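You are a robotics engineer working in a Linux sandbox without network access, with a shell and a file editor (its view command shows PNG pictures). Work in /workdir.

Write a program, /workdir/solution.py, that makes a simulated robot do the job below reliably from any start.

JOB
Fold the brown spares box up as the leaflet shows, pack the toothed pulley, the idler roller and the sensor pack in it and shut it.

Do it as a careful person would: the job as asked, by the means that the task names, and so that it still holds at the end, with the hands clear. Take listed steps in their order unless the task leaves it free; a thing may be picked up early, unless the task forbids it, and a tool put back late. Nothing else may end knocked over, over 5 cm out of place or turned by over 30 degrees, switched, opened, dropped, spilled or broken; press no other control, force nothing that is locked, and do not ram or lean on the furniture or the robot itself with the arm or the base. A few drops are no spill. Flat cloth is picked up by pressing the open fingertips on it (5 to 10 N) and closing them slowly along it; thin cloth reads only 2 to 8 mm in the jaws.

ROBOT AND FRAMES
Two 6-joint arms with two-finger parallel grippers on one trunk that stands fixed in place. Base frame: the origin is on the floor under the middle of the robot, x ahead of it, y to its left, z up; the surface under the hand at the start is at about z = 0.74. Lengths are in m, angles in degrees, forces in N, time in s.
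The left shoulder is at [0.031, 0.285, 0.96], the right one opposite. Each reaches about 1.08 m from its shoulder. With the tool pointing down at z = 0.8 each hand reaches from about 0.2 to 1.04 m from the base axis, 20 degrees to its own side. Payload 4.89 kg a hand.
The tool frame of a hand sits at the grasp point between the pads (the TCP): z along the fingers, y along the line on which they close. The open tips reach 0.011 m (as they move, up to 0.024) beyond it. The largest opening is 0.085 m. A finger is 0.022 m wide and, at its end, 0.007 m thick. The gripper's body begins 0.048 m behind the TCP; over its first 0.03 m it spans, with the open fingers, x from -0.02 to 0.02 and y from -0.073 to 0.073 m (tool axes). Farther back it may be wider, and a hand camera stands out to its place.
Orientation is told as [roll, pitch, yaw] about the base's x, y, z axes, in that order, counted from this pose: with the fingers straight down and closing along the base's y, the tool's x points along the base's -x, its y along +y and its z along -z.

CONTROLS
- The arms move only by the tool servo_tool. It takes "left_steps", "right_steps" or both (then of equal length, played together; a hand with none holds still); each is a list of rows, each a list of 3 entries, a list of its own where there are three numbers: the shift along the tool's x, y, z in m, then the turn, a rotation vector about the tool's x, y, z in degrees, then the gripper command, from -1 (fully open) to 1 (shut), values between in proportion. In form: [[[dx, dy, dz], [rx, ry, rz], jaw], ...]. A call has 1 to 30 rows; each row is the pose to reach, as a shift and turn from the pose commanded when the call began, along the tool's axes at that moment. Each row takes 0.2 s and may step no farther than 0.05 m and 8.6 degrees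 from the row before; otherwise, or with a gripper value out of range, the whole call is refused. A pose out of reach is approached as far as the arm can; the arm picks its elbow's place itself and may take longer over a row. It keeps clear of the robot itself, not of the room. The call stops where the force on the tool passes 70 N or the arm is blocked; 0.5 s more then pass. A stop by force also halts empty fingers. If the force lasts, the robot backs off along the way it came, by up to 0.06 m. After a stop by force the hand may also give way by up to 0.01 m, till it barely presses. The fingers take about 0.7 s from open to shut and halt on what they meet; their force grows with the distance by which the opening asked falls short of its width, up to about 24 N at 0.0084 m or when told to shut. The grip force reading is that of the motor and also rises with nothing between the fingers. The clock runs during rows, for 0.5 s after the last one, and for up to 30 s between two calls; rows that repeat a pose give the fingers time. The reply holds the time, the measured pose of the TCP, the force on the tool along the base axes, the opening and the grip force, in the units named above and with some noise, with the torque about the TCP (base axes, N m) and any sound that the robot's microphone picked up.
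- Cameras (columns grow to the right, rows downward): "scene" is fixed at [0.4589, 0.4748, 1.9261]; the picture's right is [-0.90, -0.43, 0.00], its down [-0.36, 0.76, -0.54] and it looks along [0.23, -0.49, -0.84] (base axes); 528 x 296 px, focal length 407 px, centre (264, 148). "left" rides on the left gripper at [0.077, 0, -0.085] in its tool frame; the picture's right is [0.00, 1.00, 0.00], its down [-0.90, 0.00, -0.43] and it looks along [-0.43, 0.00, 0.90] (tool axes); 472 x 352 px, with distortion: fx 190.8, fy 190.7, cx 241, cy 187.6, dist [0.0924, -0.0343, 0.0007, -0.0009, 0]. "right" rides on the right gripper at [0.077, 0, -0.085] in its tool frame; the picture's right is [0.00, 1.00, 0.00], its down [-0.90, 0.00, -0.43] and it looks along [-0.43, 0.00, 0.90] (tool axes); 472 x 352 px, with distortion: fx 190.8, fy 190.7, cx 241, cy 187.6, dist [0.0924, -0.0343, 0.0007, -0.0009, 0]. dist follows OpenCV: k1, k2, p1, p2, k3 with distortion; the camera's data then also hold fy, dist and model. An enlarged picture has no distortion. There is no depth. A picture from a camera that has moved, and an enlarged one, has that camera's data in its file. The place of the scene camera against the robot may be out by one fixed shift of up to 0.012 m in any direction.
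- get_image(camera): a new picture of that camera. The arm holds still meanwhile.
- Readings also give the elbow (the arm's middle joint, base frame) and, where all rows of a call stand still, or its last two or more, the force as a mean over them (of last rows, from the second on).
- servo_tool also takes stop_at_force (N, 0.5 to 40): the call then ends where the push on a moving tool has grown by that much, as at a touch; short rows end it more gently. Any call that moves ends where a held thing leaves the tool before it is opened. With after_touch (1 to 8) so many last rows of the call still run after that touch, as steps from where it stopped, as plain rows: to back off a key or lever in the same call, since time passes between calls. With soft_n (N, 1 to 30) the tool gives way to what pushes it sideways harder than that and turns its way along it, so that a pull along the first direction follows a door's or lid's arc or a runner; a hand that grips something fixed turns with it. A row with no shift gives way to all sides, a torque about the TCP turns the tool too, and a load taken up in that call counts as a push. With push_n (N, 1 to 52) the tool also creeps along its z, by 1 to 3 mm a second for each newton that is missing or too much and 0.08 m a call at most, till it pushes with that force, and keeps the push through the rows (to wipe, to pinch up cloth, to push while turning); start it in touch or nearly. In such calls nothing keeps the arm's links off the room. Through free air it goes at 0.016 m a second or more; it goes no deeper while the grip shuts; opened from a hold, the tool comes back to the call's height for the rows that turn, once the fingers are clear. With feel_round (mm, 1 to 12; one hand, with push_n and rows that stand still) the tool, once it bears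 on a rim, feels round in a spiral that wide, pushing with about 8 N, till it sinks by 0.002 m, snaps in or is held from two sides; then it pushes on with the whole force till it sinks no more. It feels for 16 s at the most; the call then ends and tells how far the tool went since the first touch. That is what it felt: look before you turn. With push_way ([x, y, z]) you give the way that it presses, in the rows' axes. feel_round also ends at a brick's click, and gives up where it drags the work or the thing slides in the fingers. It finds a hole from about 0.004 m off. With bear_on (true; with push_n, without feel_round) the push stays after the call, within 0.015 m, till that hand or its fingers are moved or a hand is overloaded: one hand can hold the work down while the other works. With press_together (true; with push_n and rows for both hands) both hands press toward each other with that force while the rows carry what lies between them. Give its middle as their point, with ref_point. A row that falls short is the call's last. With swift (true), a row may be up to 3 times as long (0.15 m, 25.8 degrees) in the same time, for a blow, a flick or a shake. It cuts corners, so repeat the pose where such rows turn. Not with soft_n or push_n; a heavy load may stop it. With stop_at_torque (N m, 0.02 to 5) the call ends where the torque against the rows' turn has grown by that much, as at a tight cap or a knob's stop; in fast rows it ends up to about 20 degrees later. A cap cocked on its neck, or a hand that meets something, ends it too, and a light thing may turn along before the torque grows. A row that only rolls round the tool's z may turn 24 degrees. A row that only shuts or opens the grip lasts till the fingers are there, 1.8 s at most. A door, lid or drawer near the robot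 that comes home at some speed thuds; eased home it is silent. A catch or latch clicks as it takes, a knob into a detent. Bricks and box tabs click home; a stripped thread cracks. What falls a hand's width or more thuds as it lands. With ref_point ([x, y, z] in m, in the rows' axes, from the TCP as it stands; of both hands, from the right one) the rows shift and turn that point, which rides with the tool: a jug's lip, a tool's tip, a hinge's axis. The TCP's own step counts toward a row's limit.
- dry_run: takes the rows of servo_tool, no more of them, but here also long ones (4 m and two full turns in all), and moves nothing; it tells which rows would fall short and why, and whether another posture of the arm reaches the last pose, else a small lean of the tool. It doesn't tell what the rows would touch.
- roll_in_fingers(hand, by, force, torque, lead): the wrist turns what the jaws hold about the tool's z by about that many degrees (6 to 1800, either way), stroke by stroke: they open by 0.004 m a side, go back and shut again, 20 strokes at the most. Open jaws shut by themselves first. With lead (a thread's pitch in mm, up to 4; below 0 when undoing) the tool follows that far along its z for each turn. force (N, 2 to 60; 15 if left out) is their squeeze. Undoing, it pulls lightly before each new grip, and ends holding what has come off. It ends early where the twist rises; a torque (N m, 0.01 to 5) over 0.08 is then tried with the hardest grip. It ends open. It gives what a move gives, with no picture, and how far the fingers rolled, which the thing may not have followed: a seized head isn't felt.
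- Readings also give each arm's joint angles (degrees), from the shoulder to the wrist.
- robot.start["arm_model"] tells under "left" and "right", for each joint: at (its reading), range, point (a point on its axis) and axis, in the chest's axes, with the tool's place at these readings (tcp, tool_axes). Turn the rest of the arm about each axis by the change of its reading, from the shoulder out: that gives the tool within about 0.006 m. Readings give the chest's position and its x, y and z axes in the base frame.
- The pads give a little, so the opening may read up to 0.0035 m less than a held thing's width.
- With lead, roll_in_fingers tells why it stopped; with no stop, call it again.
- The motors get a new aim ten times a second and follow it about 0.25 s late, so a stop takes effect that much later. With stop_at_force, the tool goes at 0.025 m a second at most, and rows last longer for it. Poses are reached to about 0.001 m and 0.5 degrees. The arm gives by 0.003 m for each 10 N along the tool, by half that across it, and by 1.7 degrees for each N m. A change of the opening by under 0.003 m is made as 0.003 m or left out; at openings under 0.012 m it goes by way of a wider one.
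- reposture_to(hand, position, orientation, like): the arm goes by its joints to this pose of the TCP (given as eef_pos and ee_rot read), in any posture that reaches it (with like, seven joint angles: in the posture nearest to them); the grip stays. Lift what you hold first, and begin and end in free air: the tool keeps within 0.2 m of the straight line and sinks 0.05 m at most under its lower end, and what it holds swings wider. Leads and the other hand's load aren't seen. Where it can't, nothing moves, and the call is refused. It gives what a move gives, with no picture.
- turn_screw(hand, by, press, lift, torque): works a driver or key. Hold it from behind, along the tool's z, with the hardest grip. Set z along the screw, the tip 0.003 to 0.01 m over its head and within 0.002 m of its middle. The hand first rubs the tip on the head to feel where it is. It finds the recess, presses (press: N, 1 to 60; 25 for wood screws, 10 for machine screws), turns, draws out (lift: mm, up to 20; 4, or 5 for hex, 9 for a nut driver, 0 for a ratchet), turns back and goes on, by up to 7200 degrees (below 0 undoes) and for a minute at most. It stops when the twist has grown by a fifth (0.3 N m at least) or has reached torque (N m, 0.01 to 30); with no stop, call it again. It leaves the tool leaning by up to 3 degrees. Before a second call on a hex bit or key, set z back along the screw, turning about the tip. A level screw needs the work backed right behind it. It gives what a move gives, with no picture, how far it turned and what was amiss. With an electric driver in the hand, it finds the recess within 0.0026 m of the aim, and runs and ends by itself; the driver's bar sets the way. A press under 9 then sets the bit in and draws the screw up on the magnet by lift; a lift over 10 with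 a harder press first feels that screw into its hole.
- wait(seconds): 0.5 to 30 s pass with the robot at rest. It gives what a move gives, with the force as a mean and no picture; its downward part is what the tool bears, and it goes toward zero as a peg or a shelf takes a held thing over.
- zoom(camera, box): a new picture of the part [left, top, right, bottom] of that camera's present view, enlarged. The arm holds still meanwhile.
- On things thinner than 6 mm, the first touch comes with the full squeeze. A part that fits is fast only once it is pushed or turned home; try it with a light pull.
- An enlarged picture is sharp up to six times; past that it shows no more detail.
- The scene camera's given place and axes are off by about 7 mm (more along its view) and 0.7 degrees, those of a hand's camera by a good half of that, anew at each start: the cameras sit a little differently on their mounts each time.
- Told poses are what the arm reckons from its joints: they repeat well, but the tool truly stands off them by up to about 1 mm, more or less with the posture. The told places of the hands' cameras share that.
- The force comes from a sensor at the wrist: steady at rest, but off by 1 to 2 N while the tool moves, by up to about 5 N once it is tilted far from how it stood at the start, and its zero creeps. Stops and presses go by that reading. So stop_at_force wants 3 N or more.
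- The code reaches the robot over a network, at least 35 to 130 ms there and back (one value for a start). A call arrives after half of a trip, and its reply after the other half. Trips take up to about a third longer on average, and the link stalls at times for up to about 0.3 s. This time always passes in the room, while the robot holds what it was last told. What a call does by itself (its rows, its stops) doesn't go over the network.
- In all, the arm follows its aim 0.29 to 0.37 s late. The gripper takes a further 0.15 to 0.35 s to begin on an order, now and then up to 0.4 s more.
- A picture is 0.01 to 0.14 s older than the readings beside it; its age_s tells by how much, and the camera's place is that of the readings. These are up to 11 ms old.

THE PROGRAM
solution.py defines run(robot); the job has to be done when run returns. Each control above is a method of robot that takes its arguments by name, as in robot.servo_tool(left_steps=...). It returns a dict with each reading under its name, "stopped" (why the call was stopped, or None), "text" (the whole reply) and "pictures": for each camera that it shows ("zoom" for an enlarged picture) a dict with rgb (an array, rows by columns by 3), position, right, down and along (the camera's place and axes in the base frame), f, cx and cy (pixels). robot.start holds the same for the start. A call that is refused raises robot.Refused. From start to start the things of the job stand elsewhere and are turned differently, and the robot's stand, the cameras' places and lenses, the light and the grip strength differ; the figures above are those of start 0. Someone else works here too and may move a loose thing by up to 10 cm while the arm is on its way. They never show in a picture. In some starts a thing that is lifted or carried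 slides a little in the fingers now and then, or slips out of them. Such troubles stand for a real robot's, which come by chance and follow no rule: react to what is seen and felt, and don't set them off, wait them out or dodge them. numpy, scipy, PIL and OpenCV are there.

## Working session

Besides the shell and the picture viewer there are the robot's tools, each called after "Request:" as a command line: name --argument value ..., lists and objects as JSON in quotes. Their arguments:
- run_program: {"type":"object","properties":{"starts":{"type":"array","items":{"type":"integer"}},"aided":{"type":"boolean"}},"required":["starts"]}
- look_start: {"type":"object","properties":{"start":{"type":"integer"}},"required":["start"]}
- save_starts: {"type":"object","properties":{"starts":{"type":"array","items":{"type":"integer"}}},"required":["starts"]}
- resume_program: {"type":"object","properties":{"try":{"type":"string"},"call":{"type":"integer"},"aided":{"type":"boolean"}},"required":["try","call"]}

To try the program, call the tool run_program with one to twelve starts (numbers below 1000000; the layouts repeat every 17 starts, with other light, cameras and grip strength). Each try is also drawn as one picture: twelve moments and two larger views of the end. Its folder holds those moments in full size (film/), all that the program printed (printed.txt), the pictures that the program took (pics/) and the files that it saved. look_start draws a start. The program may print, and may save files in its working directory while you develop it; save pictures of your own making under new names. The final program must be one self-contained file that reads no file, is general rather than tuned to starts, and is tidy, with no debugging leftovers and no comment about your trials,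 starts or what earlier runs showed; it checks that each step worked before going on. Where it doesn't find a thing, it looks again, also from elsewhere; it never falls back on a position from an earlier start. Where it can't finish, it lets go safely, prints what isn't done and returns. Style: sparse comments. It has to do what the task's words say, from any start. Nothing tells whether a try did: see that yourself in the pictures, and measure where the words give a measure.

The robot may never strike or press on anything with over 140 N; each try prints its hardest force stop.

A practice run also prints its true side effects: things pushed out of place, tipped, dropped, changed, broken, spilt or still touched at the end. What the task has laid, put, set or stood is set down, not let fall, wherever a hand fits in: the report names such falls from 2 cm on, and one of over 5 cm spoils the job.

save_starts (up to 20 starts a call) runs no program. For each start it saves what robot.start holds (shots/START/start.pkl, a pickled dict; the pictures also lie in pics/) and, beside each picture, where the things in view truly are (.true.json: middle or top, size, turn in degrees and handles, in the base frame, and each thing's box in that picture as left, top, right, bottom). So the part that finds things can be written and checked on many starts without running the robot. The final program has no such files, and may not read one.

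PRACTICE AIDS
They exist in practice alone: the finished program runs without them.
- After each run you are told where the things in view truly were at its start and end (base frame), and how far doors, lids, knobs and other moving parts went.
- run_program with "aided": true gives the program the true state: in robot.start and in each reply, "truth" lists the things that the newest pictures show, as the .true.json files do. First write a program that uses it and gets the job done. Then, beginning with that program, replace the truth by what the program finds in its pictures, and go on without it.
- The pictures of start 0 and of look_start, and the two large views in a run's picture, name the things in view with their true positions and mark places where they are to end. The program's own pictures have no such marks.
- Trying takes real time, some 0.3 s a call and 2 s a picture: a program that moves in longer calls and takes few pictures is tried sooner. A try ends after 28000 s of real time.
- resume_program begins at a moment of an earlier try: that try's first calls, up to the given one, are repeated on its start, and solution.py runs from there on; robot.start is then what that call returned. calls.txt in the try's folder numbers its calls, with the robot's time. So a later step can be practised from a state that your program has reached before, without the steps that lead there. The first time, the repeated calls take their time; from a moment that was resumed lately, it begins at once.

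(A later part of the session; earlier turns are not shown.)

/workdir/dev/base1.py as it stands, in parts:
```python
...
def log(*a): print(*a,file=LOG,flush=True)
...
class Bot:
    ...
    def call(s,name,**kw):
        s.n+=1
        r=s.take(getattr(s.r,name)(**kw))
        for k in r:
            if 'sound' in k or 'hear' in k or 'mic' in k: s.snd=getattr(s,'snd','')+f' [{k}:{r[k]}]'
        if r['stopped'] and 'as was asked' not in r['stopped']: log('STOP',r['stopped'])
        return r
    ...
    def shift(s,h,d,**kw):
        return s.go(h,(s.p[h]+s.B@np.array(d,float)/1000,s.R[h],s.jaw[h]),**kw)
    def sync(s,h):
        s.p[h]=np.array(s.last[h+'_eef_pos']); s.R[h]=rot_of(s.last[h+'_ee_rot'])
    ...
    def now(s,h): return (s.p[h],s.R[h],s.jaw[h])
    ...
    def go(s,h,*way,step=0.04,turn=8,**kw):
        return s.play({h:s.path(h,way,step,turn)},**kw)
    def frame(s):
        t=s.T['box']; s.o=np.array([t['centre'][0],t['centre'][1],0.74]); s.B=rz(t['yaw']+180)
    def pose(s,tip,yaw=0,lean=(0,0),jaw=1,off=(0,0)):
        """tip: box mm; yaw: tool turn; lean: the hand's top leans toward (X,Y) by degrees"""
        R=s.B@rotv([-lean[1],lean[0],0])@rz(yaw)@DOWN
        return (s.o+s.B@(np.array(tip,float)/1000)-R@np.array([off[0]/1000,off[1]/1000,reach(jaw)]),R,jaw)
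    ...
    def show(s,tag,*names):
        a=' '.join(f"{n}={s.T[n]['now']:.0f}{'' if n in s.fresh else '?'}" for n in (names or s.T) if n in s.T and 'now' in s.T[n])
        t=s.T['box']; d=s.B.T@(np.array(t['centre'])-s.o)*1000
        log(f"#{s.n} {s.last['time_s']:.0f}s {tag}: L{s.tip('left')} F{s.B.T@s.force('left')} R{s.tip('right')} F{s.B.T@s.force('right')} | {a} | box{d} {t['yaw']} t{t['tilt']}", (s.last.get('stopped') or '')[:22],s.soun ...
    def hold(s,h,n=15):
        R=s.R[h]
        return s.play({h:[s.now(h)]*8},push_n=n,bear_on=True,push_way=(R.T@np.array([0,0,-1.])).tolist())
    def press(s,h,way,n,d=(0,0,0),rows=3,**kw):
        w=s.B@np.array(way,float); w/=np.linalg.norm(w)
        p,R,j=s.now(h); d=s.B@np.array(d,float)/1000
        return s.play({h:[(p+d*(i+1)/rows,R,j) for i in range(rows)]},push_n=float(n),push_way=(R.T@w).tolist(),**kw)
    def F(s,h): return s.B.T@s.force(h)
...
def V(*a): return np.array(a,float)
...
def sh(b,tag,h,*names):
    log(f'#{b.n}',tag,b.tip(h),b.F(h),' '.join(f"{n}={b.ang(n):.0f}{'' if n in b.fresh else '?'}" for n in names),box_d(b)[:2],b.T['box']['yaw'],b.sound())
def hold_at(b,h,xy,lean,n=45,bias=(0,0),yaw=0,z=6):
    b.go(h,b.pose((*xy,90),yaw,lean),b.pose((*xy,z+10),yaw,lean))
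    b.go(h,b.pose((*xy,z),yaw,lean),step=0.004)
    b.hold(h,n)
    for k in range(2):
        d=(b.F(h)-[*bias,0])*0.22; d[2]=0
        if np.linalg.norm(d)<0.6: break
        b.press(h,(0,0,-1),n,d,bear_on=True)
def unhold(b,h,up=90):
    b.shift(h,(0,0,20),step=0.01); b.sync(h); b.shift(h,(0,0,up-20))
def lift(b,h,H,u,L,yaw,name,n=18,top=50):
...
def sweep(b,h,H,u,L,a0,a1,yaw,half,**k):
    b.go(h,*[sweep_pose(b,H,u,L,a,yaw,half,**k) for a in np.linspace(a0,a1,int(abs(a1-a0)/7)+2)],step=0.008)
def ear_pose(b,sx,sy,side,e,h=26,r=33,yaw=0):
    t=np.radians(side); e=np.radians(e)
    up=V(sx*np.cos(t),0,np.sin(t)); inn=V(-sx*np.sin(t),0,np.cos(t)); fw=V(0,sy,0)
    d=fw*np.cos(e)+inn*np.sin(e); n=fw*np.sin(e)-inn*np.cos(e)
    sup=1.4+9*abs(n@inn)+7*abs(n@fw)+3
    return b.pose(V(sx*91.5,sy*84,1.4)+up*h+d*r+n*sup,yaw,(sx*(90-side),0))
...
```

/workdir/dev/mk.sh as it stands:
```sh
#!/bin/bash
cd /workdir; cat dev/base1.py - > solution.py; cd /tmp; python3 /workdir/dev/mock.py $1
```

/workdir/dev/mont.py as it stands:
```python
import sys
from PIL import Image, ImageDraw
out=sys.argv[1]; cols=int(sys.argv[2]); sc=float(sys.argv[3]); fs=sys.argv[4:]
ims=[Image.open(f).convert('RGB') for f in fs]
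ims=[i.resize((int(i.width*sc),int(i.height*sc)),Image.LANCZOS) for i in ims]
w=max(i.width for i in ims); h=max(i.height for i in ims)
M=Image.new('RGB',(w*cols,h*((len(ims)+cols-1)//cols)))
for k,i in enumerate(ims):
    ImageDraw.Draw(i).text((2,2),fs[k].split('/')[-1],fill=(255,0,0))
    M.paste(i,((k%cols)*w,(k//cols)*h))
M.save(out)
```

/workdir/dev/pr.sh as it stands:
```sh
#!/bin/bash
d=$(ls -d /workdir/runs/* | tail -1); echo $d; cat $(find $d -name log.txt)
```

```bash
cd /workdir
dev/mk.sh <<'E'
def J(o): return 1-2*o/85
def run(robot):
    b=Bot(robot); b.call('get_image',camera='left'); b.frame(); P=b.pose; h='left'
    N=('FW','WT','IW','LS','RS','LF','RF')
    for sx in (1,-1):
        b.go(h,P((sx*145,60,110),0,(0,10)),P((sx*145,60,35),0,(0,10)))
        sweep(b,h,(sx*91.5,60),(sx,0),53,60,95,0,11,lean=(0,10)); b.call('wait',seconds=1); sh(b,'side',h,*N)
        b.go(h,P((sx*130,60,42),0,(0,10)),P((sx*130,60,110),0,(0,10)))
    H=V(0,86.5,0);u=V(0,1,0);L=112.5
    Q=lambda r,z:b.pose(H+u*r+Z*z,0,u[:2]*2.5,-1,(0,42.5))
    b.go(h,Q(L+6,110),Q(L+6,8)); b.call('get_image',camera='left'); b.call('wait',seconds=0.5); b.sync(h)
    b.go(h,Q(L+5,-1),step=0.002); sh(b,'table',h,*N)
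    b.go(h,Q(L-2,-1),step=0.002); sh(b,'edge',h,*N)
    n=10
    b.press(h,-u,n,rows=4); sh(b,'push',h,*N)
    a0=0
    for a in (3,15):
        t0,t1=np.radians([a0,a]); t=(t0+t1)/2
        d=L*(u*(np.cos(t1)-np.cos(t0))+Z*(np.sin(t1)-np.sin(t0)))
        b.press(h,-u*np.cos(t)-Z*np.sin(t),n,d,rows=4 if a<5 else 8); sh(b,f'a{a}',h,*N); a0=a
    b.go(h,*[Q(57+51*np.cos(t),51*np.sin(t)) for t in np.radians([42,52,62,72])],step=0.004); sh(b,'curl',h,*N)
    b.shift(h,u*35,step=0.008); sh(b,'rel',h,*N)
    b.shift(h,Z*40); b.frame()
    K=lambda y,z,ln,o=0:P((0,y,z),0,(0,ln),J(o),(0,-o/2-7))
    b.go(h,K(200,70,25),K(200,8,25)); b.call('get_image',camera='left')
    b.go(h,K(152,8,25),step=0.006); sh(b,'under',h,*N)
    for lo,hi in ((7,20),(20,45),(45,70),(70,92)):
        b.go(h,*[K(86.5+63*np.cos(np.radians(a)),1.4+63*np.sin(np.radians(a)),np.interp(a,[30,90],[25,10])) for a in np.linspace(lo,hi,5)],step=0.005); sh(b,f'up{hi}',h,*N)
    b.call('wait',seconds=3)
    b.go(h,K(110,70,10),K(150,70,10),K(160,80,0,40),step=0.01); sh(b,'rel',h,*N)
    b.call('get_image',camera='left');b.call('wait',seconds=0.5)
    def pt(fw,th,d=36):
        fw,th=np.radians([fw,fw+th]); return V(86.5,1.4)+53*V(np.cos(fw),np.sin(fw))+8*V(np.cos(fw+.3),np.sin(fw+.3))+d*V(np.cos(th),np.sin(th))+1.4*V(np.sin(th),-np.cos(th))
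    for seg in (((50,40),(70,48),(86,56)),((87,65),(87,78),(87,90))):
        b.go(h,*[K(*pt(*k),0,40) for k in seg],step=0.005); sh(b,f'roll{seg[-1]}',h,*N)
    b.call('get_image',camera='left')
    for th in (110,130,145,160,170,180):
        y,z=pt(87,th,30); o=max(92-y,11)
        b.go(h,P((0,y+o/2,z),0,(0,0),J(o)),step=0.003); sh(b,f"pinch{th} {b.last['left_opening']}",h,*N)
    b.go(h,P((0,84,30),0,(0,0),1)); b.call('wait',seconds=2); sh(b,f"shut {b.last['left_opening']}",h,*N)
    b.call('get_image',camera='left'); b.call('get_image',camera='right'); b.call('wait',seconds=0.5)
E
```

```text
mock ok 31 calls 55 s
```

Request:
resume_program --try "016_start3" --call 97 --aided true

```text
start 3: the program ran to its end; ended at 314 s after 45 calls; force stops 2, the hardest at 73 N; side effects: spares box is still touched; spares box front is still touched; spares box inner is still touched; picture: runs/021_start3/film.png
truly, at the start (base frame, m): brown spares box middle [0.65, -0.151, 0.741], turned -169.0 degrees; toothed pulley middle [0.625, 0.118, 0.75], turned -167.0 degrees; brown spares box inside top [0.65, -0.153, 0.743], turned -169.0 degrees; idler roller middle [0.855, 0.053, 0.75], turned 4.0 degrees; sensor pack middle [0.659, 0.209, 0.75], turned -80.0 degrees; brown spares box back wall middle [0.671, -0.262, 0.741], turned to -0.0 degrees (shut 90.0, open 0.0); brown spares box right back ear middle [0.555, -0.284, 0.741], turned to 0.0 degrees (shut 90.0, open 0.0); brown spares box left back ear middle [0.787, -0.24, 0.741], turned to 0.0 degrees (shut 90.0, open 0.0); brown spares box right side middle [0.534, -0.173, 0.741], turned to 0.0 degrees (shut 90.0, open 0.0); brown spares box left side middle [0.766, -0.129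, 0.741], turned to 0.0 degrees (shut 90.0, open 0.0); brown spares box lid middle [0.691, -0.368, 0.741], turned to 0.0 degrees (shut 90.0, open 0.0); brown spares box right lid wing middle [0.586, -0.392, 0.741], turned to 0.0 degrees (shut 90.0, open 0.0); brown spares box front wall middle [0.629, -0.04, 0.741], turned to -0.0 degrees (shut 90.0, open 0.0); brown spares box left lid wing middle [0.797, -0.352, 0.741], turned to 0.0 degrees (shut 90.0, open 0.0); leaflet middle [0.955, -0.231, 0.873], turned -95.0 degrees; brown spares box wall top middle [0.623, -0.01, 0.741], turned to -0.0 degrees (shut 90.0, open 0.0)
truly, at the end (base frame, m): brown spares box middle [0.645, -0.147, 0.741], turned -169.0 degrees; toothed pulley middle [0.625, 0.118, 0.75], turned -167.0 degrees; brown spares box inside top [0.645, -0.149, 0.743], turned -169.0 degrees; idler roller middle [0.855, 0.053, 0.75], turned 4.0 degrees; sensor pack middle [0.659, 0.209, 0.75], turned -80.0 degrees; brown spares box wall top middle [0.629, -0.066, 0.796], turned to 60.8 degrees (shut 90.0, open 0.0); brown spares box inner wall middle [0.63, -0.068, 0.772], turned to 118.8 degrees (shut 90.0, open 0.0); brown spares box front wall middle [0.628, -0.062, 0.768], turned to 90.4 degrees (shut 90.0, open 0.0); brown spares box left front ear middle [0.691, -0.053, 0.769], turned to 90.0 degrees (shut 90.0, open 0.0); brown spares box right front ear middle [0.567, -0.078, 0.769], turned to 90.0 degrees (shut 90.0, open 0.0); brown spares box back wall middle [0.666, -0.258, 0.742], turned to 0.0 degrees (shut 90.0, open 0.0); brown spares box left back ear middle [0.725, -0.224, 0.769], turned to 74.4 degrees (shut 90.0, open 0.0); brown spares box right back ear middle [0.599, -0.25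, 0.769], turned to 71.6 degrees (shut 90.0, open 0.0); brown spares box left side middle [0.736, -0.13, 0.768], turned to 87.9 degrees (shut 90.0, open 0.0); brown spares box right side middle [0.554, -0.165, 0.768], turned to 87.9 degrees (shut 90.0, open 0.0); brown spares box lid middle [0.687, -0.364, 0.742], turned to -0.0 degrees (shut 90.0, open 0.0)
truly, parts that move: brown spares box back wall turns from 90 (shut) to 0 (open) degrees: -0 at the start, -0.3 to 0.1 on the way, 0 at the end; brown spares box right back ear turns from 90 (shut) to 0 (open) degrees: 0 at the start, 0 to 72 on the way, 71.6 at the end; brown spares box left back ear turns from 90 (shut) to 0 (open) degrees: 0 at the start, 0 to 74.8 on the way, 74.4 at the end; brown spares box right side turns from 90 (shut) to 0 (open) degrees: 0 at the start, 0 to 92 on the way, 87.9 at the end; brown spares box left side turns from 90 (shut) to 0 (open) degrees: 0 at the start, 0 to 92 on the way, 87.9 at the end; brown spares box lid turns from 90 (shut) to 0 (open) degrees: 0 at the start, -0.1 to 0 on the way, -0 at the end; brown spares box right lid wing turns from 90 (shut) to 0 (open) degrees: 0 at the start, 0 to 0 on the way, 0 at the end; brown spares box front wall turns from 90 (shut) to 0 (open) degrees: -0 at the start, -0.1 to 93.4 on the way, 90.4 at the end
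```

```bash
cd /workdir && dev/pr.sh; d=$(ls -d runs/* | tail -1); python3 dev/mont.py /tmp/m.png 2 1 $(ls $d/pics/1[3-9]*.png | tail -4)
```

```text
/workdir/runs/021_start3
#4 side [101.5  59.7  43.6] [ 5.4 -0.4 -0.9] FW=0 WT=-0 IW=-0 LS=92 RS=70 LF=73 RF=74 [-1.   0.2] -169.0 
#8 side [-102.2   59.7   43.5] [-5.9  1.  -0.3] FW=-0 WT=0 IW=-0 LS=76 RS=92 LF=73 RF=74 [0. 0.] -169.0 
#13 table [  0.1 161.6   2. ] [-2.3 -0.7  3.4] FW=-0 WT=0 IW=-0 LS=76 RS=80 LF=73 RF=74 [0. 0.] -169.0 
#14 edge [  0.5 154.7   2.2] [-0.2  2.2  3.3] FW=-0 WT=0 IW=-0 LS=76 RS=80 LF=73 RF=74 [0. 0.] -169.0 
#15 push [  0.6 153.7   2.1] [-0.3 10.1  4. ] FW=-0 WT=0 IW=-0 LS=76 RS=80 LF=73 RF=74 [0. 0.] -169.0 
#16 a3 [  0.4 152.8   6.1] [-0.7  8.  -0.9] FW=1 WT=1 IW=1 LS=76 RS=80 LF=73 RF=74 [-0.2 -1. ] -169.0 
#17 a15 [  0.7 147.9  29.2] [-0.6  7.4  0.4] FW=6 WT=8 IW=8 LS=76 RS=80 LF=73 RF=74 [-0.2 -1. ] -169.0 
#18 curl [  0.1 115.8  54.3] [-0.9  5.8  7.3] FW=-0 WT=30 IW=42 LS=76 RS=80 LF=73 RF=74 [-0.4 -2. ] -169.0 
#19 rel [ -0.4 149.4  50.7] [ 0.2 -0.4 -0.7] FW=-0 WT=11 IW=16 LS=76 RS=80 LF=73 RF=74 [-0.4 -2. ] -169.0 
#23 under [  0.6 158.6   9.1] [-1.1 10.1  7.2] FW=-0 WT=28 IW=49 LS=76 RS=80 LF=73 RF=74 [0. 0.] -169.0 
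#24 up20 [  0.2 152.4  20.8] [-0.6  8.8  0. ] FW=12 WT=32 IW=45 LS=76 RS=80 LF=73 RF=74 [0. 0.] -169.0 
#25 up45 [  0.2 136.6  45.3] [0.4 5.7 1.7] FW=39 WT=28 IW=37 LS=76 RS=80 LF=73 RF=74 [0. 0.] -169.0 
#26 up70 [ -0.4 113.1  60.3] [1.2 3.9 1.3] FW=64 WT=24 IW=32 LS=72 RS=75 LF=80 RF=81 [0. 0.] -169.0 
#27 up92 [-0.7 89.6 64.8] [-0.1  2.9  0.9] FW=87 WT=19 IW=26 LS=71 RS=74 LF=91 RF=89 [0. 0.] -169.0 
#29 rel [ -1.1 184.8  80. ] [ 0.1 -0.4 -0.4] FW=47 WT=15 IW=23 LS=71 RS=74 LF=73 RF=74 [0. 0.] -169.0 
#32 roll(86, 56) [-0.5 86.4 86.4] [1.  1.2 0.1] FW=89 WT=20 IW=29 LS=70 RS=73 LF=95 RF=93 [0.2 1. ] -169.0 
#33 roll(87, 90) [-0.9 74.3 71.6] [ 0.  -1.9  9.5] FW=92 WT=25 IW=47 LS=74 RS=76 LF=106 RF=102 [0.2 1. ] -169.0 
SHORT left [  0.1   5.2 -11.9] 
#35 pinch110 0.0347 [-0.8 69.4 66.6] [-1.1 -2.8 20.7] FW=93 WT=24 IW=54 LS=75 RS=77 LF=109 RF=104 [0.2 1. ] -169.0 
SHORT left [ -0.6   6.2 -15.9] 
#36 pinch130 0.0333 [-0.5 70.1 61.1] [ -7.9 -13.8  48.1] FW=93 WT=16 IW=73 LS=78 RS=78 LF=109 RF=103 [0.2 1. ] -169.0 
STOP stopped in row 6 (left hand): the force on the tool passed its limit at 72 N (the readings are from after the stop); the commanded pose is now the measured one
#37 pinch145 0.0269 [ 0.5 70.1 60.3] [-0.7  1.8  6.4] FW=93 WT=22 IW=69 LS=80 RS=80 LF=110 RF=104 [0.2 1. ] -169.0 
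SHORT left [ -2.4   8.7 -24.5] 
#38 pinch160 0.0224 [ 0.9 73.4 59.6] [ -6.7 -14.1  49.5] FW=92 WT=21 IW=73 LS=80 RS=80 LF=108 RF=102 [0.2 1. ] -169.0 
STOP stopped in row 6 (left hand): the force on the tool passed its limit at 73 N (the readings are from after the stop); the commanded pose is now the measured one
#39 pinch170 0.0161 [ 1.8 74.9 60.2] [-1.   3.1  5.6] FW=92 WT=26 IW=70 LS=82 RS=81 LF=105 RF=100 [ 1.  -0.2] -169.0 
SHORT left [ -2.9   6.2 -17.2] 
#40 pinch180 0.0136 [ 2.  82.5 49.4] [ -2.2 -11.   37.2] FW=89 WT=30 IW=114 LS=85 RS=85 LF=90 RF=90 [1.2 0.8] -169.0 
SHORT left [ -1.7   0.2 -10.7] 
#42 shut 0.0091 [ 1.4 86.9 30.6] [ 0.4 -5.3 38.9] FW=90 WT=60 IW=119 LS=88 RS=88 LF=90 RF=90 [0.8 3.9] -169.0 
```

View /tmp/m.png

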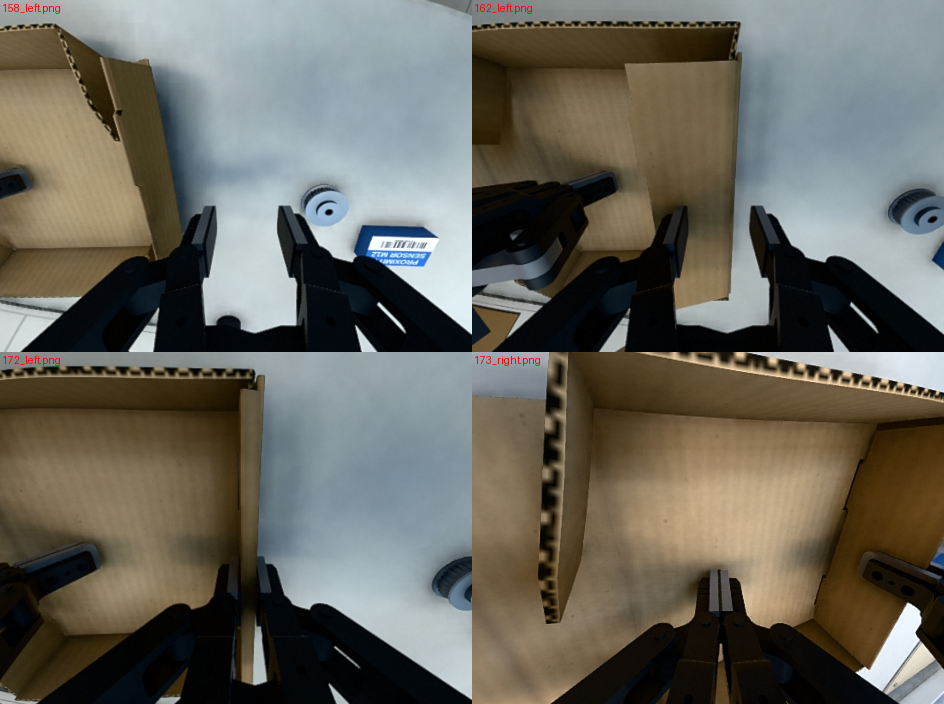

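```bash
cd /workdir
cat >> dev/base1.py <<'E'
def J(o): return 1-2*o/85
def front_lift(b,h,N):
    P=b.pose
    H=V(0,86.5,0);u=V(0,1,0);L=112.5
    Q=lambda r,z:b.pose(H+u*r+Z*z,0,u[:2]*2.5,-1,(0,42.5))
    b.go(h,Q(L+6,110),Q(L+6,8)); b.call('get_image',camera='left'); b.call('wait',seconds=0.5); b.sync(h)
    b.go(h,Q(L+5,-1),step=0.002); sh(b,'table',h,*N)
    b.go(h,Q(L-2,-1),step=0.002); sh(b,'edge',h,*N)
    n=10
    b.press(h,-u,n,rows=4); sh(b,'push',h,*N)
    a0=0
    for a in (3,15):
        t0,t1=np.radians([a0,a]); t=(t0+t1)/2
        d=L*(u*(np.cos(t1)-np.cos(t0))+Z*(np.sin(t1)-np.sin(t0)))
        b.press(h,-u*np.cos(t)-Z*np.sin(t),n,d,rows=4 if a<5 else 8); sh(b,f'a{a}',h,*N); a0=a
    b.go(h,*[Q(57+51*np.cos(t),51*np.sin(t)) for t in np.radians([42,52,62,72])],step=0.004); sh(b,'curl',h,*N)
    b.shift(h,u*35,step=0.008); sh(b,'rel',h,*N)
    b.shift(h,Z*40); b.frame()
    K=lambda y,z,ln,o=0:P((0,y,z),0,(0,ln),J(o),(0,-o/2-7))
    b.go(h,K(200,70,25),K(200,8,25)); b.call('get_image',camera='left')
    b.go(h,K(152,8,25),step=0.006); sh(b,'under',h,*N)
    for lo,hi in ((7,20),(20,45),(45,70),(70,92)):
        b.go(h,*[K(86.5+63*np.cos(np.radians(a)),1.4+63*np.sin(np.radians(a)),np.interp(a,[30,90],[25,10])) for a in np.linspace(lo,hi,5)],step=0.005); sh(b,f'up{hi}',h,*N)
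    b.call('wait',seconds=3)
    b.go(h,K(110,70,10),K(150,70,10),K(160,80,0,40),step=0.01); sh(b,'rel',h,*N)
E
dev/mk.sh <<'E'
def run(robot):
    b=Bot(robot); b.call('get_image',camera='left'); b.frame(); P=b.pose; h='left'
    N=('FW','WT','IW','LS','RS','LF','RF')
    for sx in (1,-1):
        b.go(h,P((sx*145,60,110),0,(0,10)),P((sx*145,60,35),0,(0,10)))
        sweep(b,h,(sx*91.5,60),(sx,0),53,60,93,0,11,lean=(0,10))
        b.go(h,P((sx*130,60,42),0,(0,10)),P((sx*130,60,110),0,(0,10)))
    b.go(h,P((0,200,120)))
    g='right'; unhold(b,g,100); b.frame()
    G=lambda z,o:P((0,-97,z),90,(0,-8),J(o))
    b.go(g,G(110,85),G(66,85)); b.call('get_image',camera='right')
    M=('LS','RS','LB','RB')
    for z,o in ((57,85),(54,85),(51,79),(48,73),(45,67),(42,63)):
        b.go(g,G(z,o),step=0.002); sh(b,f'ears {z} {o}',g,*M)
    b.hold(g,35); sh(b,'hold',g,*M)
    b.call('get_image',camera='right')
    front_lift(b,h,N)
    b.call('get_image',camera='left');b.call('wait',seconds=0.5); b.show('end')
E
```

```text
mock ok 33 calls 55 s
```

Request:
resume_program --try "016_start3" --call 97 --aided true

```text
start 3: the program ran to its end; ended at 305 s after 42 calls; force stops 0; side effects: spares box right back ear is still touched; spares box left back ear is still touched; picture: runs/022_start3/film.png
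truly, at the start (base frame, m): brown spares box middle [0.65, -0.151, 0.741], turned -169.0 degrees; toothed pulley middle [0.625, 0.118, 0.75], turned -167.0 degrees; brown spares box inside top [0.65, -0.153, 0.743], turned -169.0 degrees; idler roller middle [0.855, 0.053, 0.75], turned 4.0 degrees; sensor pack middle [0.659, 0.209, 0.75], turned -80.0 degrees; brown spares box back wall middle [0.671, -0.262, 0.741], turned to -0.0 degrees (shut 90.0, open 0.0); brown spares box right back ear middle [0.555, -0.284, 0.741], turned to 0.0 degrees (shut 90.0, open 0.0); brown spares box left back ear middle [0.787, -0.24, 0.741], turned to 0.0 degrees (shut 90.0, open 0.0); brown spares box right side middle [0.534, -0.173, 0.741], turned to 0.0 degrees (shut 90.0, open 0.0); brown spares box left side middle [0.766, -0.129, 0.741], turned to 0.0 degrees (shut 90.0, open 0.0); brown spares box lid middle [0.691, -0.368, 0.741], turned to 0.0 degrees (shut 90.0, open 0.0); brown spares box right lid wing middle [0.586, -0.392, 0.741], turned to 0.0 degrees (shut 90.0, open 0.0); brown spares box front wall middle [0.629, -0.04, 0.741], turned to -0.0 degrees (shut 90.0, open 0.0); brown spares box left lid wing middle [0.797, -0.352, 0.741], turned to 0.0 degrees (shut 90.0, open 0.0); leaflet middle [0.955, -0.231, 0.873], turned -95.0 degrees; brown spares box wall top middle [0.623, -0.01, 0.741], turned to -0.0 degrees (shut 90.0, open 0.0)
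truly, at the end (base frame, m): brown spares box middle [0.645, -0.146, 0.742], turned -169.0 degrees; toothed pulley middle [0.625, 0.118, 0.75], turned -167.0 degrees; brown spares box inside top [0.645, -0.147, 0.744], turned -169.0 degrees; idler roller middle [0.855, 0.053, 0.75], turned 4.0 degrees; sensor pack middle [0.659, 0.209, 0.75], turned -80.0 degrees; brown spares box back wall middle [0.667, -0.257, 0.741], turned to 0.5 degrees (shut 90.0, open 0.0); brown spares box right back ear middle [0.601, -0.248, 0.767], turned to 72.6 degrees (shut 90.0, open 0.0); brown spares box left back ear middle [0.724, -0.224, 0.767], turned to 73.1 degrees (shut 90.0, open 0.0); brown spares box inner wall middle [0.612, 0.024, 0.743], turned to -0.1 degrees (shut 90.0, open 0.0); brown spares box wall top middle [0.618, -0.005, 0.743], turned to 0.1 degrees (shut 90.0, open 0.0); brown spares box lid middle [0.687, -0.363, 0.741], turned to -0.1 degrees (shut 90.0, open 0.0); brown spares box front wall middle [0.624, -0.034, 0.743], turned to -0.0 degrees (shut 90.0, open 0.0); brown spares box right front ear middle [0.566, -0.068, 0.768], turned to 73.8 degrees (shut 90.0, open 0.0); brown spares box left front ear middle [0.689, -0.044, 0.768], turned to 73.1 degrees (shut 90.0, open 0.0); brown spares box right side middle [0.556, -0.163, 0.769], turned to 91.9 degrees (shut 90.0, open 0.0); brown spares box left side middle [0.734, -0.129, 0.769], turned to 91.9 degrees (shut 90.0, open 0.0)
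truly, parts that move: brown spares box back wall turns from 90 (shut) to 0 (open) degrees: -0 at the start, -0 to 0.5 on the way, 0.5 at the end; brown spares box right back ear turns from 90 (shut) to 0 (open) degrees: 0 at the start, 0 to 72.9 on the way, 72.6 at the end; brown spares box left back ear turns from 90 (shut) to 0 (open) degrees: 0 at the start, 0 to 75.3 on the way, 73.1 at the end; brown spares box right side turns from 90 (shut) to 0 (open) degrees: 0 at the start, 0 to 92.1 on the way, 91.9 at the end; brown spares box left side turns from 90 (shut) to 0 (open) degrees: 0 at the start, 0 to 92 on the way, 91.9 at the end; brown spares box lid turns from 90 (shut) to 0 (open) degrees: 0 at the start, -0.1 to 0 on the way, -0.1 at the end; brown spares box right lid wing turns from 90 (shut) to 0 (open) degrees: 0 at the start, 0 to 0.1 on the way, 0.1 at the end; brown spares box front wall turns from 90 (shut) to 0 (open) degrees: -0 at the start, -0.1 to 0.4 on the way, -0 at the end
```

```bash
cd /workdir && dev/pr.sh; d=$(ls -d runs/* | tail -1); python3 dev/mont.py /tmp/m.png 2 1 $(ls $d/pics/1[3-9]*right.png | tail -2) $(ls $d/pics/1[3-9]*left.png | tail -2)
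```

```text
/workdir/runs/022_start3
SHORT right [ 1.2 -0.4  8. ] 
#13 ears 57 85 [ -0.3 -97.7  56.9] [-0.2  0.5  0.4] LS=76 RS=80 LB=75 RB=72 [0. 0.] -169.0 
#14 ears 54 85 [ -0.4 -97.5  54.2] [-0.7 -0.1  1.7] LS=77 RS=80 LB=74 RB=72 [ 1.  -0.2] -169.0 
#15 ears 51 79 [ -0.4 -97.3  51.8] [-0.7  0.   2.9] LS=80 RS=84 LB=75 RB=72 [ 1.  -0.2] -169.0 
#16 ears 48 73 [ -0.1 -97.3  48.9] [0.  0.2 3.2] LS=84 RS=87 LB=75 RB=72 [ 1.  -0.2] -169.0 
#17 ears 45 67 [ -0.4 -97.3  46. ] [-0.1  0.   3. ] LS=87 RS=90 LB=75 RB=72 [ 1.  -0.2] -169.0 
#18 ears 42 63 [ -0.4 -97.2  43.7] [-1.2  0.6  5.6] LS=89 RS=92 LB=75 RB=72 [ 1.  -0.2] -169.0 
#19 hold [  0.3 -97.5  17.1] [ 0.  -0.3 13.4] LS=92 RS=92 LB=74 RB=72 [1.2 0.8] -169.0 
#24 table [ -0.1 161.3   2.3] [ 0.9 -0.2  3.8] FW=-0 WT=0 IW=-0 LS=92 RS=92 LF=73 RF=74 [1.2 0.8] -169.0 
#25 edge [ -0.2 155.    2.1] [0.3 2.9 2.9] FW=-0 WT=0 IW=-0 LS=92 RS=92 LF=73 RF=74 [1.2 0.8] -169.0 
#26 push [ -0.  154.8   1.8] [ 0.9 10.4  3.9] FW=-0 WT=0 IW=-0 LS=92 RS=92 LF=73 RF=74 [1.2 0.8] -169.0 
#27 a3 [  0.1 154.4   5.1] [ 0.2  8.  -0.7] FW=-0 WT=2 IW=2 LS=92 RS=92 LF=73 RF=74 [1.2 0.8] -169.0 
#28 a15 [ -0.5 148.1  28.9] [ 0.4  5.5 -0.2] FW=0 WT=14 IW=13 LS=92 RS=92 LF=73 RF=74 [1.2 0.8] -169.0 
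#29 curl [ -0.3 115.1  51.2] [-0.3  0.3 -0.5] FW=-0 WT=0 IW=-0 LS=92 RS=92 LF=73 RF=74 [1.2 0.8] -169.0 
#30 rel [  0.1 149.5  51.7] [ 0.5 -0.2  0. ] FW=-0 WT=0 IW=-0 LS=92 RS=92 LF=73 RF=74 [1.2 0.8] -169.0 
#34 under [  0.  155.6   6.1] [-1.1  1.  -1.2] FW=-0 WT=0 IW=-0 LS=92 RS=92 LF=73 RF=74 [0.2 1. ] -169.0 
#35 up20 [ -0.8 149.7  20.8] [-1.3  0.5 -1.3] FW=-0 WT=0 IW=-0 LS=92 RS=92 LF=73 RF=74 [0.4 2. ] -169.0 
#36 up45 [ -0.2 135.6  44.6] [-1.1  0.6 -1.4] FW=-0 WT=0 IW=-0 LS=92 RS=92 LF=73 RF=74 [0.4 2. ] -169.0 
#37 up70 [ -0.4 112.   59.7] [-1.3  1.  -0.7] FW=-0 WT=0 IW=-0 LS=92 RS=92 LF=73 RF=74 [0.4 2. ] -169.0 
#38 up92 [-0.3 89.1 64.3] [-0.4  0.3 -0.7] FW=-0 WT=0 IW=-0 LS=92 RS=92 LF=73 RF=74 [0.4 2. ] -169.0 
#40 rel [ -0.6 184.9  81.3] [-0.  -0.6 -0.8] FW=-0 WT=0 IW=-0 LS=92 RS=92 LF=73 RF=74 [0.4 2. ] -169.0 
#42 305s end: L[ -0.5 184.9  81.1] F[ 0.2 -0.4 -0.6] R[ -0.  -99.9   7.7] F[-0.  -3.2 24.8] | BW=0 RB=73 LB=73 RS=92 LS=92 RF=74 LF=73 FW=-0 LID=-0 WT=0 IW=-0 RW=0? LW=0? | box[0.4 2.  2. ] -169.0 t0  
```

View /tmp/m.png

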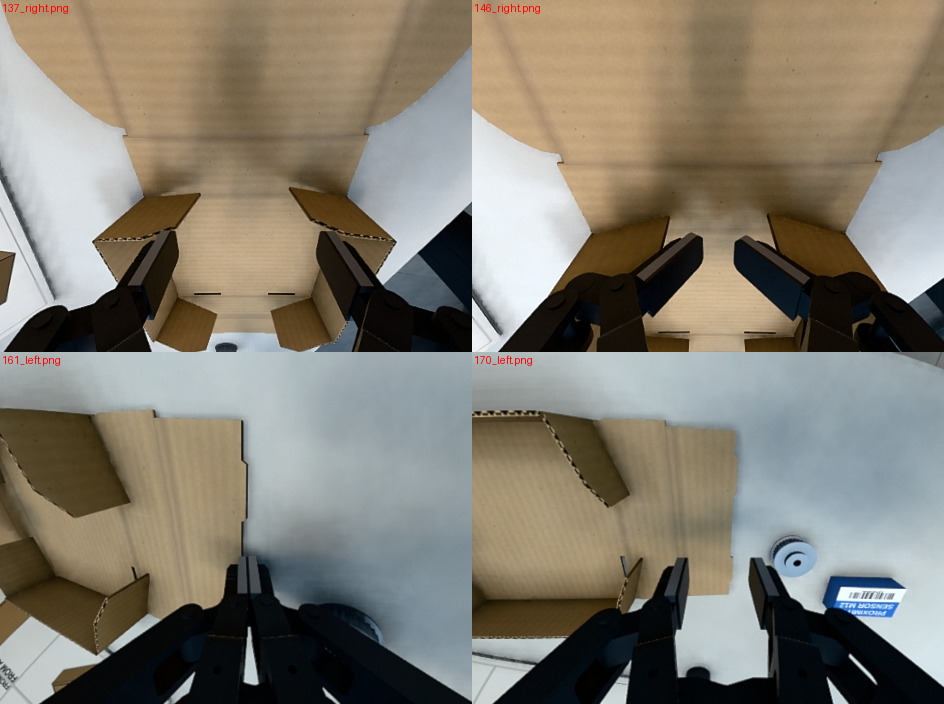

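```bash
cd /workdir
cat >> dev/base1.py <<'E'
def ear(b,h,sx,sy,side,top,name,sname,e0=-30):
    b.go(h,ear_pose(b,sx,sy,side,e0,100),ear_pose(b,sx,sy,side,e0))
    b.go(h,*[ear_pose(b,sx,sy,side,e) for e in np.linspace(e0,top,16)],step=0.01); b.call('wait',seconds=5); sh(b,'eartop',h,name,sname)
    b.go(h,*[ear_pose(b,sx,sy,side,e) for e in np.linspace(top,70,8)],ear_pose(b,sx,sy,side,70,100),step=0.02); sh(b,'earrel',h,name,sname)
def roll(b,h,N,fw=87):
    P=b.pose
    K=lambda y,z,ln,o=0:P((0,y,z),0,(0,ln),J(o),(0,-o/2-7))
    def pt(fw,th,d=36):
        fw,th=np.radians([fw,fw+th]); return V(86.5,1.4)+53*V(np.cos(fw),np.sin(fw))+8*V(np.cos(fw+.4),np.sin(fw+.4))+d*V(np.cos(th),np.sin(th))+1.4*V(np.sin(th),-np.cos(th))
    for seg in (((50,40),(70,48),(fw-1,56)),((fw,65),(fw,78),(fw,90))):
        b.go(h,*[K(*pt(*k),0,40) for k in seg],step=0.005); sh(b,f'roll{seg[-1]}',h,*N)
    b.call('get_image',camera='left')
    for th in (110,130,145,160,170,180):
        y,z=pt(fw,th,30); o=max(92-y,11)
        b.go(h,P((0,y+o/2,z),0,(0,0),J(o)),step=0.003); sh(b,f"pinch{th} {b.last['left_opening']}",h,*N)
        if b.F(h)[2]>25: break
    else:
        b.go(h,P((0,83,32),0,(0,0),1)); b.call('wait',seconds=2); sh(b,f"shut {b.last['left_opening']}",h,*N)
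E
dev/mk.sh <<'E'
def run(robot):
    b=Bot(robot); b.frame(); P=b.pose
    b.go('right',P((0,-100,200),90,(0,0),-1))
    b.call('get_image',camera='right')
    for sx,name in ((-1,'RS'),(1,'LS')):
        b.frame()
        hold_at(b,'left',(-sx*35,55),(-sx*10,25),bias=(-sx*5,0)); sh(b,'hold','left')
        H,u=(sx*91.5,-15),(sx,0)
        lift(b,'right',H,u,53,90,name)
        b.frame()
        b.go('right',P((sx*165,-15,90)),P((sx*165,-15,8)))
        b.call('get_image',camera='right')
        sweep(b,'right',H,u,53,18,156,0,11); b.call('wait',seconds=6); sh(b,'top','right',name,name[0]+'F',name[0]+'B')
        sweep(b,'right',H,u,53,156,65,0,11); sh(b,'rel','right',name,name[0]+'F',name[0]+'B')
        b.shift('right',(0,0,70)); b.go('right',P((0,-140,160)))
        if sx<0: unhold(b,'left')
    b.frame(); b.call('get_image',camera='right')
    unhold(b,'left'); b.frame(); hold_at(b,'left',(0,40),(0,25),n=20)
    ear(b,'right',1,-1,85,155,'LB','LS')
    ear(b,'right',-1,-1,85,155,'RB','RS')
    b.go('right',P((0,-140,160)))
    unhold(b,'left',150); b.go('left',P((0,150,170)))
    b.frame(); hold_at(b,'right',(0,-40),(0,-25),n=30)
    b.call('get_image',camera='left'); h='left'
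    ear(b,'left',1,1,80,155,'LF','LS')
    ear(b,'left',-1,1,80,155,'RF','RS')
    N=('FW','WT','IW','LS','RS','LF','RF')
    for sx in (1,-1):
        b.go(h,P((sx*145,60,110),0,(0,10)),P((sx*145,60,35),0,(0,10)))
        sweep(b,h,(sx*91.5,60),(sx,0),53,60,93,0,11,lean=(0,10))
        b.go(h,P((sx*130,60,42),0,(0,10)),P((sx*130,60,110),0,(0,10)))
    b.call('wait',seconds=0.5); b.show('ears done'); b.frame()
    front_lift(b,h,N)
    b.call('get_image',camera='left');b.call('wait',seconds=0.5); b.show('lifted'); b.frame()
    roll(b,h,N)
    b.call('get_image',camera='left'); b.call('get_image',camera='right'); b.call('wait',seconds=0.5); b.show('end')
E
```

```text
mock ok 100 calls 185 s
```

Request:
run_program --starts '[3]' --aided true

```text
start 3: the program ran to its end; ended at 278 s after 129 calls; force stops 0; side effects: spares box is still touched; spares box front is still touched; spares box inner is still touched; picture: runs/023_start3/film.png
truly, at the start (base frame, m): brown spares box middle [0.65, -0.151, 0.741], turned -169.0 degrees; toothed pulley middle [0.625, 0.118, 0.75], turned -167.0 degrees; brown spares box inside top [0.65, -0.153, 0.743], turned -169.0 degrees; idler roller middle [0.855, 0.053, 0.75], turned 4.0 degrees; sensor pack middle [0.659, 0.209, 0.75], turned -80.0 degrees; brown spares box back wall middle [0.671, -0.262, 0.741], turned to -0.0 degrees (shut 90.0, open 0.0); brown spares box right back ear middle [0.555, -0.284, 0.741], turned to 0.0 degrees (shut 90.0, open 0.0); brown spares box left back ear middle [0.787, -0.24, 0.741], turned to 0.0 degrees (shut 90.0, open 0.0); brown spares box right side middle [0.534, -0.173, 0.741], turned to 0.0 degrees (shut 90.0, open 0.0); brown spares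 box left side middle [0.766, -0.129, 0.741], turned to 0.0 degrees (shut 90.0, open 0.0); brown spares box lid middle [0.691, -0.368, 0.741], turned to 0.0 degrees (shut 90.0, open 0.0); brown spares box right lid wing middle [0.586, -0.392, 0.741], turned to 0.0 degrees (shut 90.0, open 0.0); brown spares box front wall middle [0.629, -0.04, 0.741], turned to -0.0 degrees (shut 90.0, open 0.0); brown spares box left lid wing middle [0.797, -0.352, 0.741], turned to 0.0 degrees (shut 90.0, open 0.0); leaflet middle [0.955, -0.231, 0.873], turned -95.0 degrees; brown spares box wall top middle [0.623, -0.01, 0.741], turned to -0.0 degrees (shut 90.0, open 0.0)
truly, at the end (base frame, m): brown spares box middle [0.644, -0.147, 0.741], turned -169.0 degrees; toothed pulley middle [0.625, 0.118, 0.75], turned -167.0 degrees; brown spares box inside top [0.644, -0.148, 0.743], turned -169.0 degrees; idler roller middle [0.855, 0.053, 0.75], turned 4.0 degrees; sensor pack middle [0.659, 0.209, 0.75], turned -80.0 degrees; brown spares box wall top middle [0.628, -0.065, 0.796], turned to 58.2 degrees (shut 90.0, open 0.0); brown spares box inner wall middle [0.628, -0.068, 0.772], turned to 121.2 degrees (shut 90.0, open 0.0); brown spares box front wall middle [0.627, -0.062, 0.768], turned to 90.5 degrees (shut 90.0, open 0.0); brown spares box right front ear middle [0.566, -0.077, 0.768], turned to 90.0 degrees (shut 90.0, open 0.0); brown spares box back wall middle [0.666, -0.258, 0.742], turned to 0.2 degrees (shut 90.0, open 0.0); brown spares box right back ear middle [0.6, -0.243, 0.768], turned to 84.2 degrees (shut 90.0, open 0.0); brown spares box left back ear middle [0.722, -0.218, 0.769], turned to 86.6 degrees (shut 90.0, open 0.0); brown spares box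 right side middle [0.554, -0.165, 0.768], turned to 89.6 degrees (shut 90.0, open 0.0); brown spares box left side middle [0.734, -0.129, 0.768], turned to 88.7 degrees (shut 90.0, open 0.0); brown spares box lid middle [0.687, -0.364, 0.742], turned to -0.2 degrees (shut 90.0, open 0.0); brown spares box right lid wing middle [0.582, -0.388, 0.742], turned to 0.0 degrees (shut 90.0, open 0.0)
truly, parts that move: brown spares box back wall turns from 90 (shut) to 0 (open) degrees: -0 at the start, -0 to 0.2 on the way, 0.2 at the end; brown spares box right back ear turns from 90 (shut) to 0 (open) degrees: 0 at the start, -45.6 to 144.6 on the way, 84.2 at the end; brown spares box left back ear turns from 90 (shut) to 0 (open) degrees: 0 at the start, -28.1 to 148.9 on the way, 86.6 at the end; brown spares box right side turns from 90 (shut) to 0 (open) degrees: 0 at the start, 0 to 151.1 on the way, 89.6 at the end; brown spares box left side turns from 90 (shut) to 0 (open) degrees: 0 at the start, 0 to 147 on the way, 88.7 at the end; brown spares box lid turns from 90 (shut) to 0 (open) degrees: 0 at the start, -0.2 to 0 on the way, -0.2 at the end; brown spares box right lid wing turns from 90 (shut) to 0 (open) degrees: 0 at the start, 0 to 0 on the way, 0 at the end; brown spares box front wall turns from 90 (shut) to 0 (open) degrees: -0 at the start, -0.1 to 90.6 on the way, 90.5 at the end
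```

```bash
cd /workdir && dev/pr.sh | grep -v -E "^#[0-9]+ (table|edge|push|a[0-9])"
```

```text
/workdir/runs/023_start3
#7 hold [35.6 54.3  4.6] [ 1.7 -0.8 43.7]  [0. 0.] -169.0 
#18 rel [-99.3 -17.2  39.1] [ 0.8 -0.2  0.1] RS=23 [ 2.  -0.4] -169.0 
#23 top [-65.9 -14.1  22.3] [-4.8 -0.2  7.8] RS=151 RF=-46 RB=-46 [0. 0.] -168.0 
#24 rel [-126.1  -14.6   38.2] [ 0.9 -0.1 -0.5] RS=88 RF=-23 RB=-23 [0. 0.] -168.0 
SHORT left [ 2.5 -0.7 19.1] 
#33 hold [-37.7  55.3   5.1] [-3.6  0.  44.7]  [0. 0.] -168.0 
#44 rel [ 97.3 -16.7  37.2] [-0.1 -0.2  0.1] LS=25 [-2.2 -0.6] -169.0 
SHORT right [-3.3 -0.4 -7.9] 
#49 top [ 66.8 -15.3  25.8] [ 6.1  0.4 10.3] LS=147 LF=-28 LB=-28 [0. 0.] -169.0 
SHORT right [3.1 0.2 8.1] 
#50 rel [122.8 -14.7  30.3] [ 0.2 -0.   0.1] LS=87 LF=-16 LB=-16 [0. 0.] -169.0 
SHORT left [ 1.1 -0.5 19. ] 
#63 eartop [ 65.5 -61.4  29.4] [-0.9 -0.2  0.5] LB=148 LS=79 [-3.4  3.7] -169.0 
#64 earrel [  74.2 -108.3  102.8] [-0.1  0.5  0.1] LB=87 LS=77 [-2.4  3.5] -169.0 
#67 eartop [-65.8 -61.2  29.5] [ 0.5 -1.1  0. ] RB=144 RS=82 [-1.4  3.3] -169.0 
#68 earrel [ -74.2 -108.5  103.1] [ 0.1 -0.  -0.3] RB=84 RS=81 [-1.4  3.3] -169.0 
SHORT left [ 1.8 -0.6 11. ] 
#81 eartop [68.3 60.6 32. ] [-0.6 -0.2  0.2] LF=149 LS=79 [ 1.  -0.2] -169.0 
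#82 earrel [ 83.  108.5 104.1] [-0.1 -1.  -0.4] LF=87 LS=77 [ 1.  -0.2] -169.0 
#85 eartop [-68.3  61.1  32.2] [ 0.9  1.  -0.1] RF=151 RS=79 [ 1.  -0.2] -169.0 
#86 earrel [-83.3 108.4 104.5] [-0.1  0.4 -0.6] RF=88 RS=78 [ 1.  -0.2] -169.0 
#93 214s ears done: L[-130.   60.  110.] F[-0.6  0.2 -1. ] R[ -0.  -40.1   2.8] F[ 0.7 -0.2 29.9] | BW=0 RB=84 LB=87 RS=89 LS=88 LID=-0 RW=0 FW=0 LW=0? WT=-0 FL=0? LF=87 IW=-0? RF=88 | box[ 1.  -0.2  1. ] -169.0 t0  
#102 curl [  0.2 115.7  52.9] [3.2 4.5 4.1] FW=-0 WT=20 IW=56 LS=88 RS=89 LF=87 RF=88 [-0.2 -1. ] -169.0 
#103 rel [ -0.9 149.1  51.1] [-0.5 -0.5  0.2] FW=-0 WT=7 IW=25 LS=88 RS=89 LF=87 RF=88 [-0.2 -1. ] -169.0 
#107 under [  0.6 158.2   7.4] [-1.5  9.4  3.5] FW=-0 WT=18 IW=60 LS=88 RS=89 LF=87 RF=88 [0. 0.] -169.0 
#108 up20 [  0.5 151.8  20.9] [ 1.4  8.3 -0.1] FW=13 WT=20 IW=60 LS=88 RS=89 LF=87 RF=88 [0. 0.] -169.0 
#109 up45 [  0.4 136.8  44.9] [2.  5.2 0.4] FW=39 WT=17 IW=51 LS=88 RS=89 LF=87 RF=88 [0. 0.] -169.0 
#110 up70 [  0.1 113.   60.6] [1.6 3.7 1.4] FW=65 WT=14 IW=42 LS=88 RS=89 LF=87 RF=88 [0. 0.] -169.0 
#111 up92 [-0.8 89.5 65.3] [0.9 2.3 1. ] FW=88 WT=11 IW=35 LS=87 RS=89 LF=89 RF=89 [0. 0.] -169.0 
#113 rel [ -0.9 184.7  80.7] [ 0.  -0.4 -0.6] FW=47 WT=8 IW=31 LS=87 RS=89 LF=87 RF=88 [0. 0.] -169.0 
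#115 255s lifted: L[ -0.6 185.1  80.3] F[ 0.2 -0.5 -0.6] R[ -0.6 -39.8   2.7] F[-1.8 -1.3 30.5] | BW=0 RB=84 LB=87 RS=89 LS=87 LID=-0 RW=0? FW=47 LW=0? WT=8 FL=0? LF=87 IW=31 RF=88 | box[0. 0. 1.] -169.0 t0  
#116 roll(86, 56) [-0.4 84.8 86.3] [1.1 0.9 1. ] FW=90 WT=11 IW=39 LS=87 RS=89 LF=90 RF=90 [0. 0.] -169.0 
#117 roll(87, 90) [-1.1 74.5 67.6] [ 0.3 -0.5  3.6] FW=90 WT=19 IW=63 LS=87 RS=89 LF=90 RF=90 [0. 0.] -169.0 
#119 pinch110 0.0347 [-1.  71.5 57.4] [-0.3 -0.7  3.8] FW=90 WT=20 IW=80 LS=87 RS=89 LF=90 RF=90 [0. 0.] -169.0 
#120 pinch130 0.0318 [-1.  73.5 47.7] [-0.  -0.2  3.6] FW=90 WT=20 IW=99 LS=87 RS=89 LF=90 RF=90 [0. 0.] -169.0 
#121 pinch145 0.0255 [-1.  75.9 42.7] [ 0.1 -0.8  4.3] FW=89 WT=18 IW=115 LS=87 RS=89 LF=90 RF=90 [0. 0.] -169.0 
#122 pinch160 0.0189 [-0.8 78.5 38.2] [ 0.9 -3.4  4.1] FW=90 WT=17 IW=131 LS=88 RS=89 LF=90 RF=90 [0. 0.] -169.0 
#123 pinch170 0.0168 [-0.8 79.6 37. ] [ 1.2 -8.6  4.2] FW=90 WT=22 IW=132 LS=88 RS=89 LF=90 RF=90 [0. 0.] -169.0 
SHORT left [-0.3  7.7 -4. ] 
#124 pinch180 0.015 [-1.1 80.9 36. ] [  0.1 -14.8   2.5] FW=90 WT=29 IW=131 LS=88 RS=89 LF=90 RF=90 [0.2 1. ] -169.0 
#126 shut 0.0091 [-0.7 84.5 31.7] [ -0.9 -10.8   4.3] FW=90 WT=58 IW=122 LS=89 RS=90 LF=90 RF=90 [0.2 1. ] -169.0 
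#129 278s end: L[-0.7 84.6 31.7] F[ -1.2 -11.1   3.5] R[ -0.3 -38.4   2.7] F[ 0.3  3.  30. ] | BW=0 RB=84 LB=87 RS=90 LS=89 LID=-0 RW=0? FW=90 LW=0? WT=58 FL=0? LF=90 IW=121 RF=90 | box[0.2 1.  1. ] -169.0 t0  
```

```bash
cd /workdir
dev/mk.sh <<'E'
def run(robot):
    b=Bot(robot); b.call('get_image',camera='left'); b.frame(); P=b.pose; h='left'
    N=('FW','WT','IW','LS','RS','LF','RF')
    b.jaw[h]=1
    b.shift(h,(0,3,0)); sh(b,'null',h,*N)
    for k in range(5):
        r=b.shift(h,(0,0,-3),step=0.001); sh(b,f"down {b.last['left_opening']}",h,*N)
        if b.F(h)[2]>50: break
    log(r['text'][:1500]); log(list(r.keys()))
    b.sync(h); b.shift(h,(0,0,0.1))
    p,R,j=b.now(h)
    b.go(h,(p,R,J(16))); b.call('wait',seconds=1); sh(b,f"open {b.last['left_opening']}",h,*N)
    b.go(h,(p,R,J(30))); b.call('wait',seconds=1); sh(b,f"open {b.last['left_opening']}",h,*N)
    b.call('get_image',camera='left'); b.call('get_image',camera='right'); b.call('wait',seconds=0.5); b.show('end')
E
```

```text
mock ok 9 calls 8 s
```

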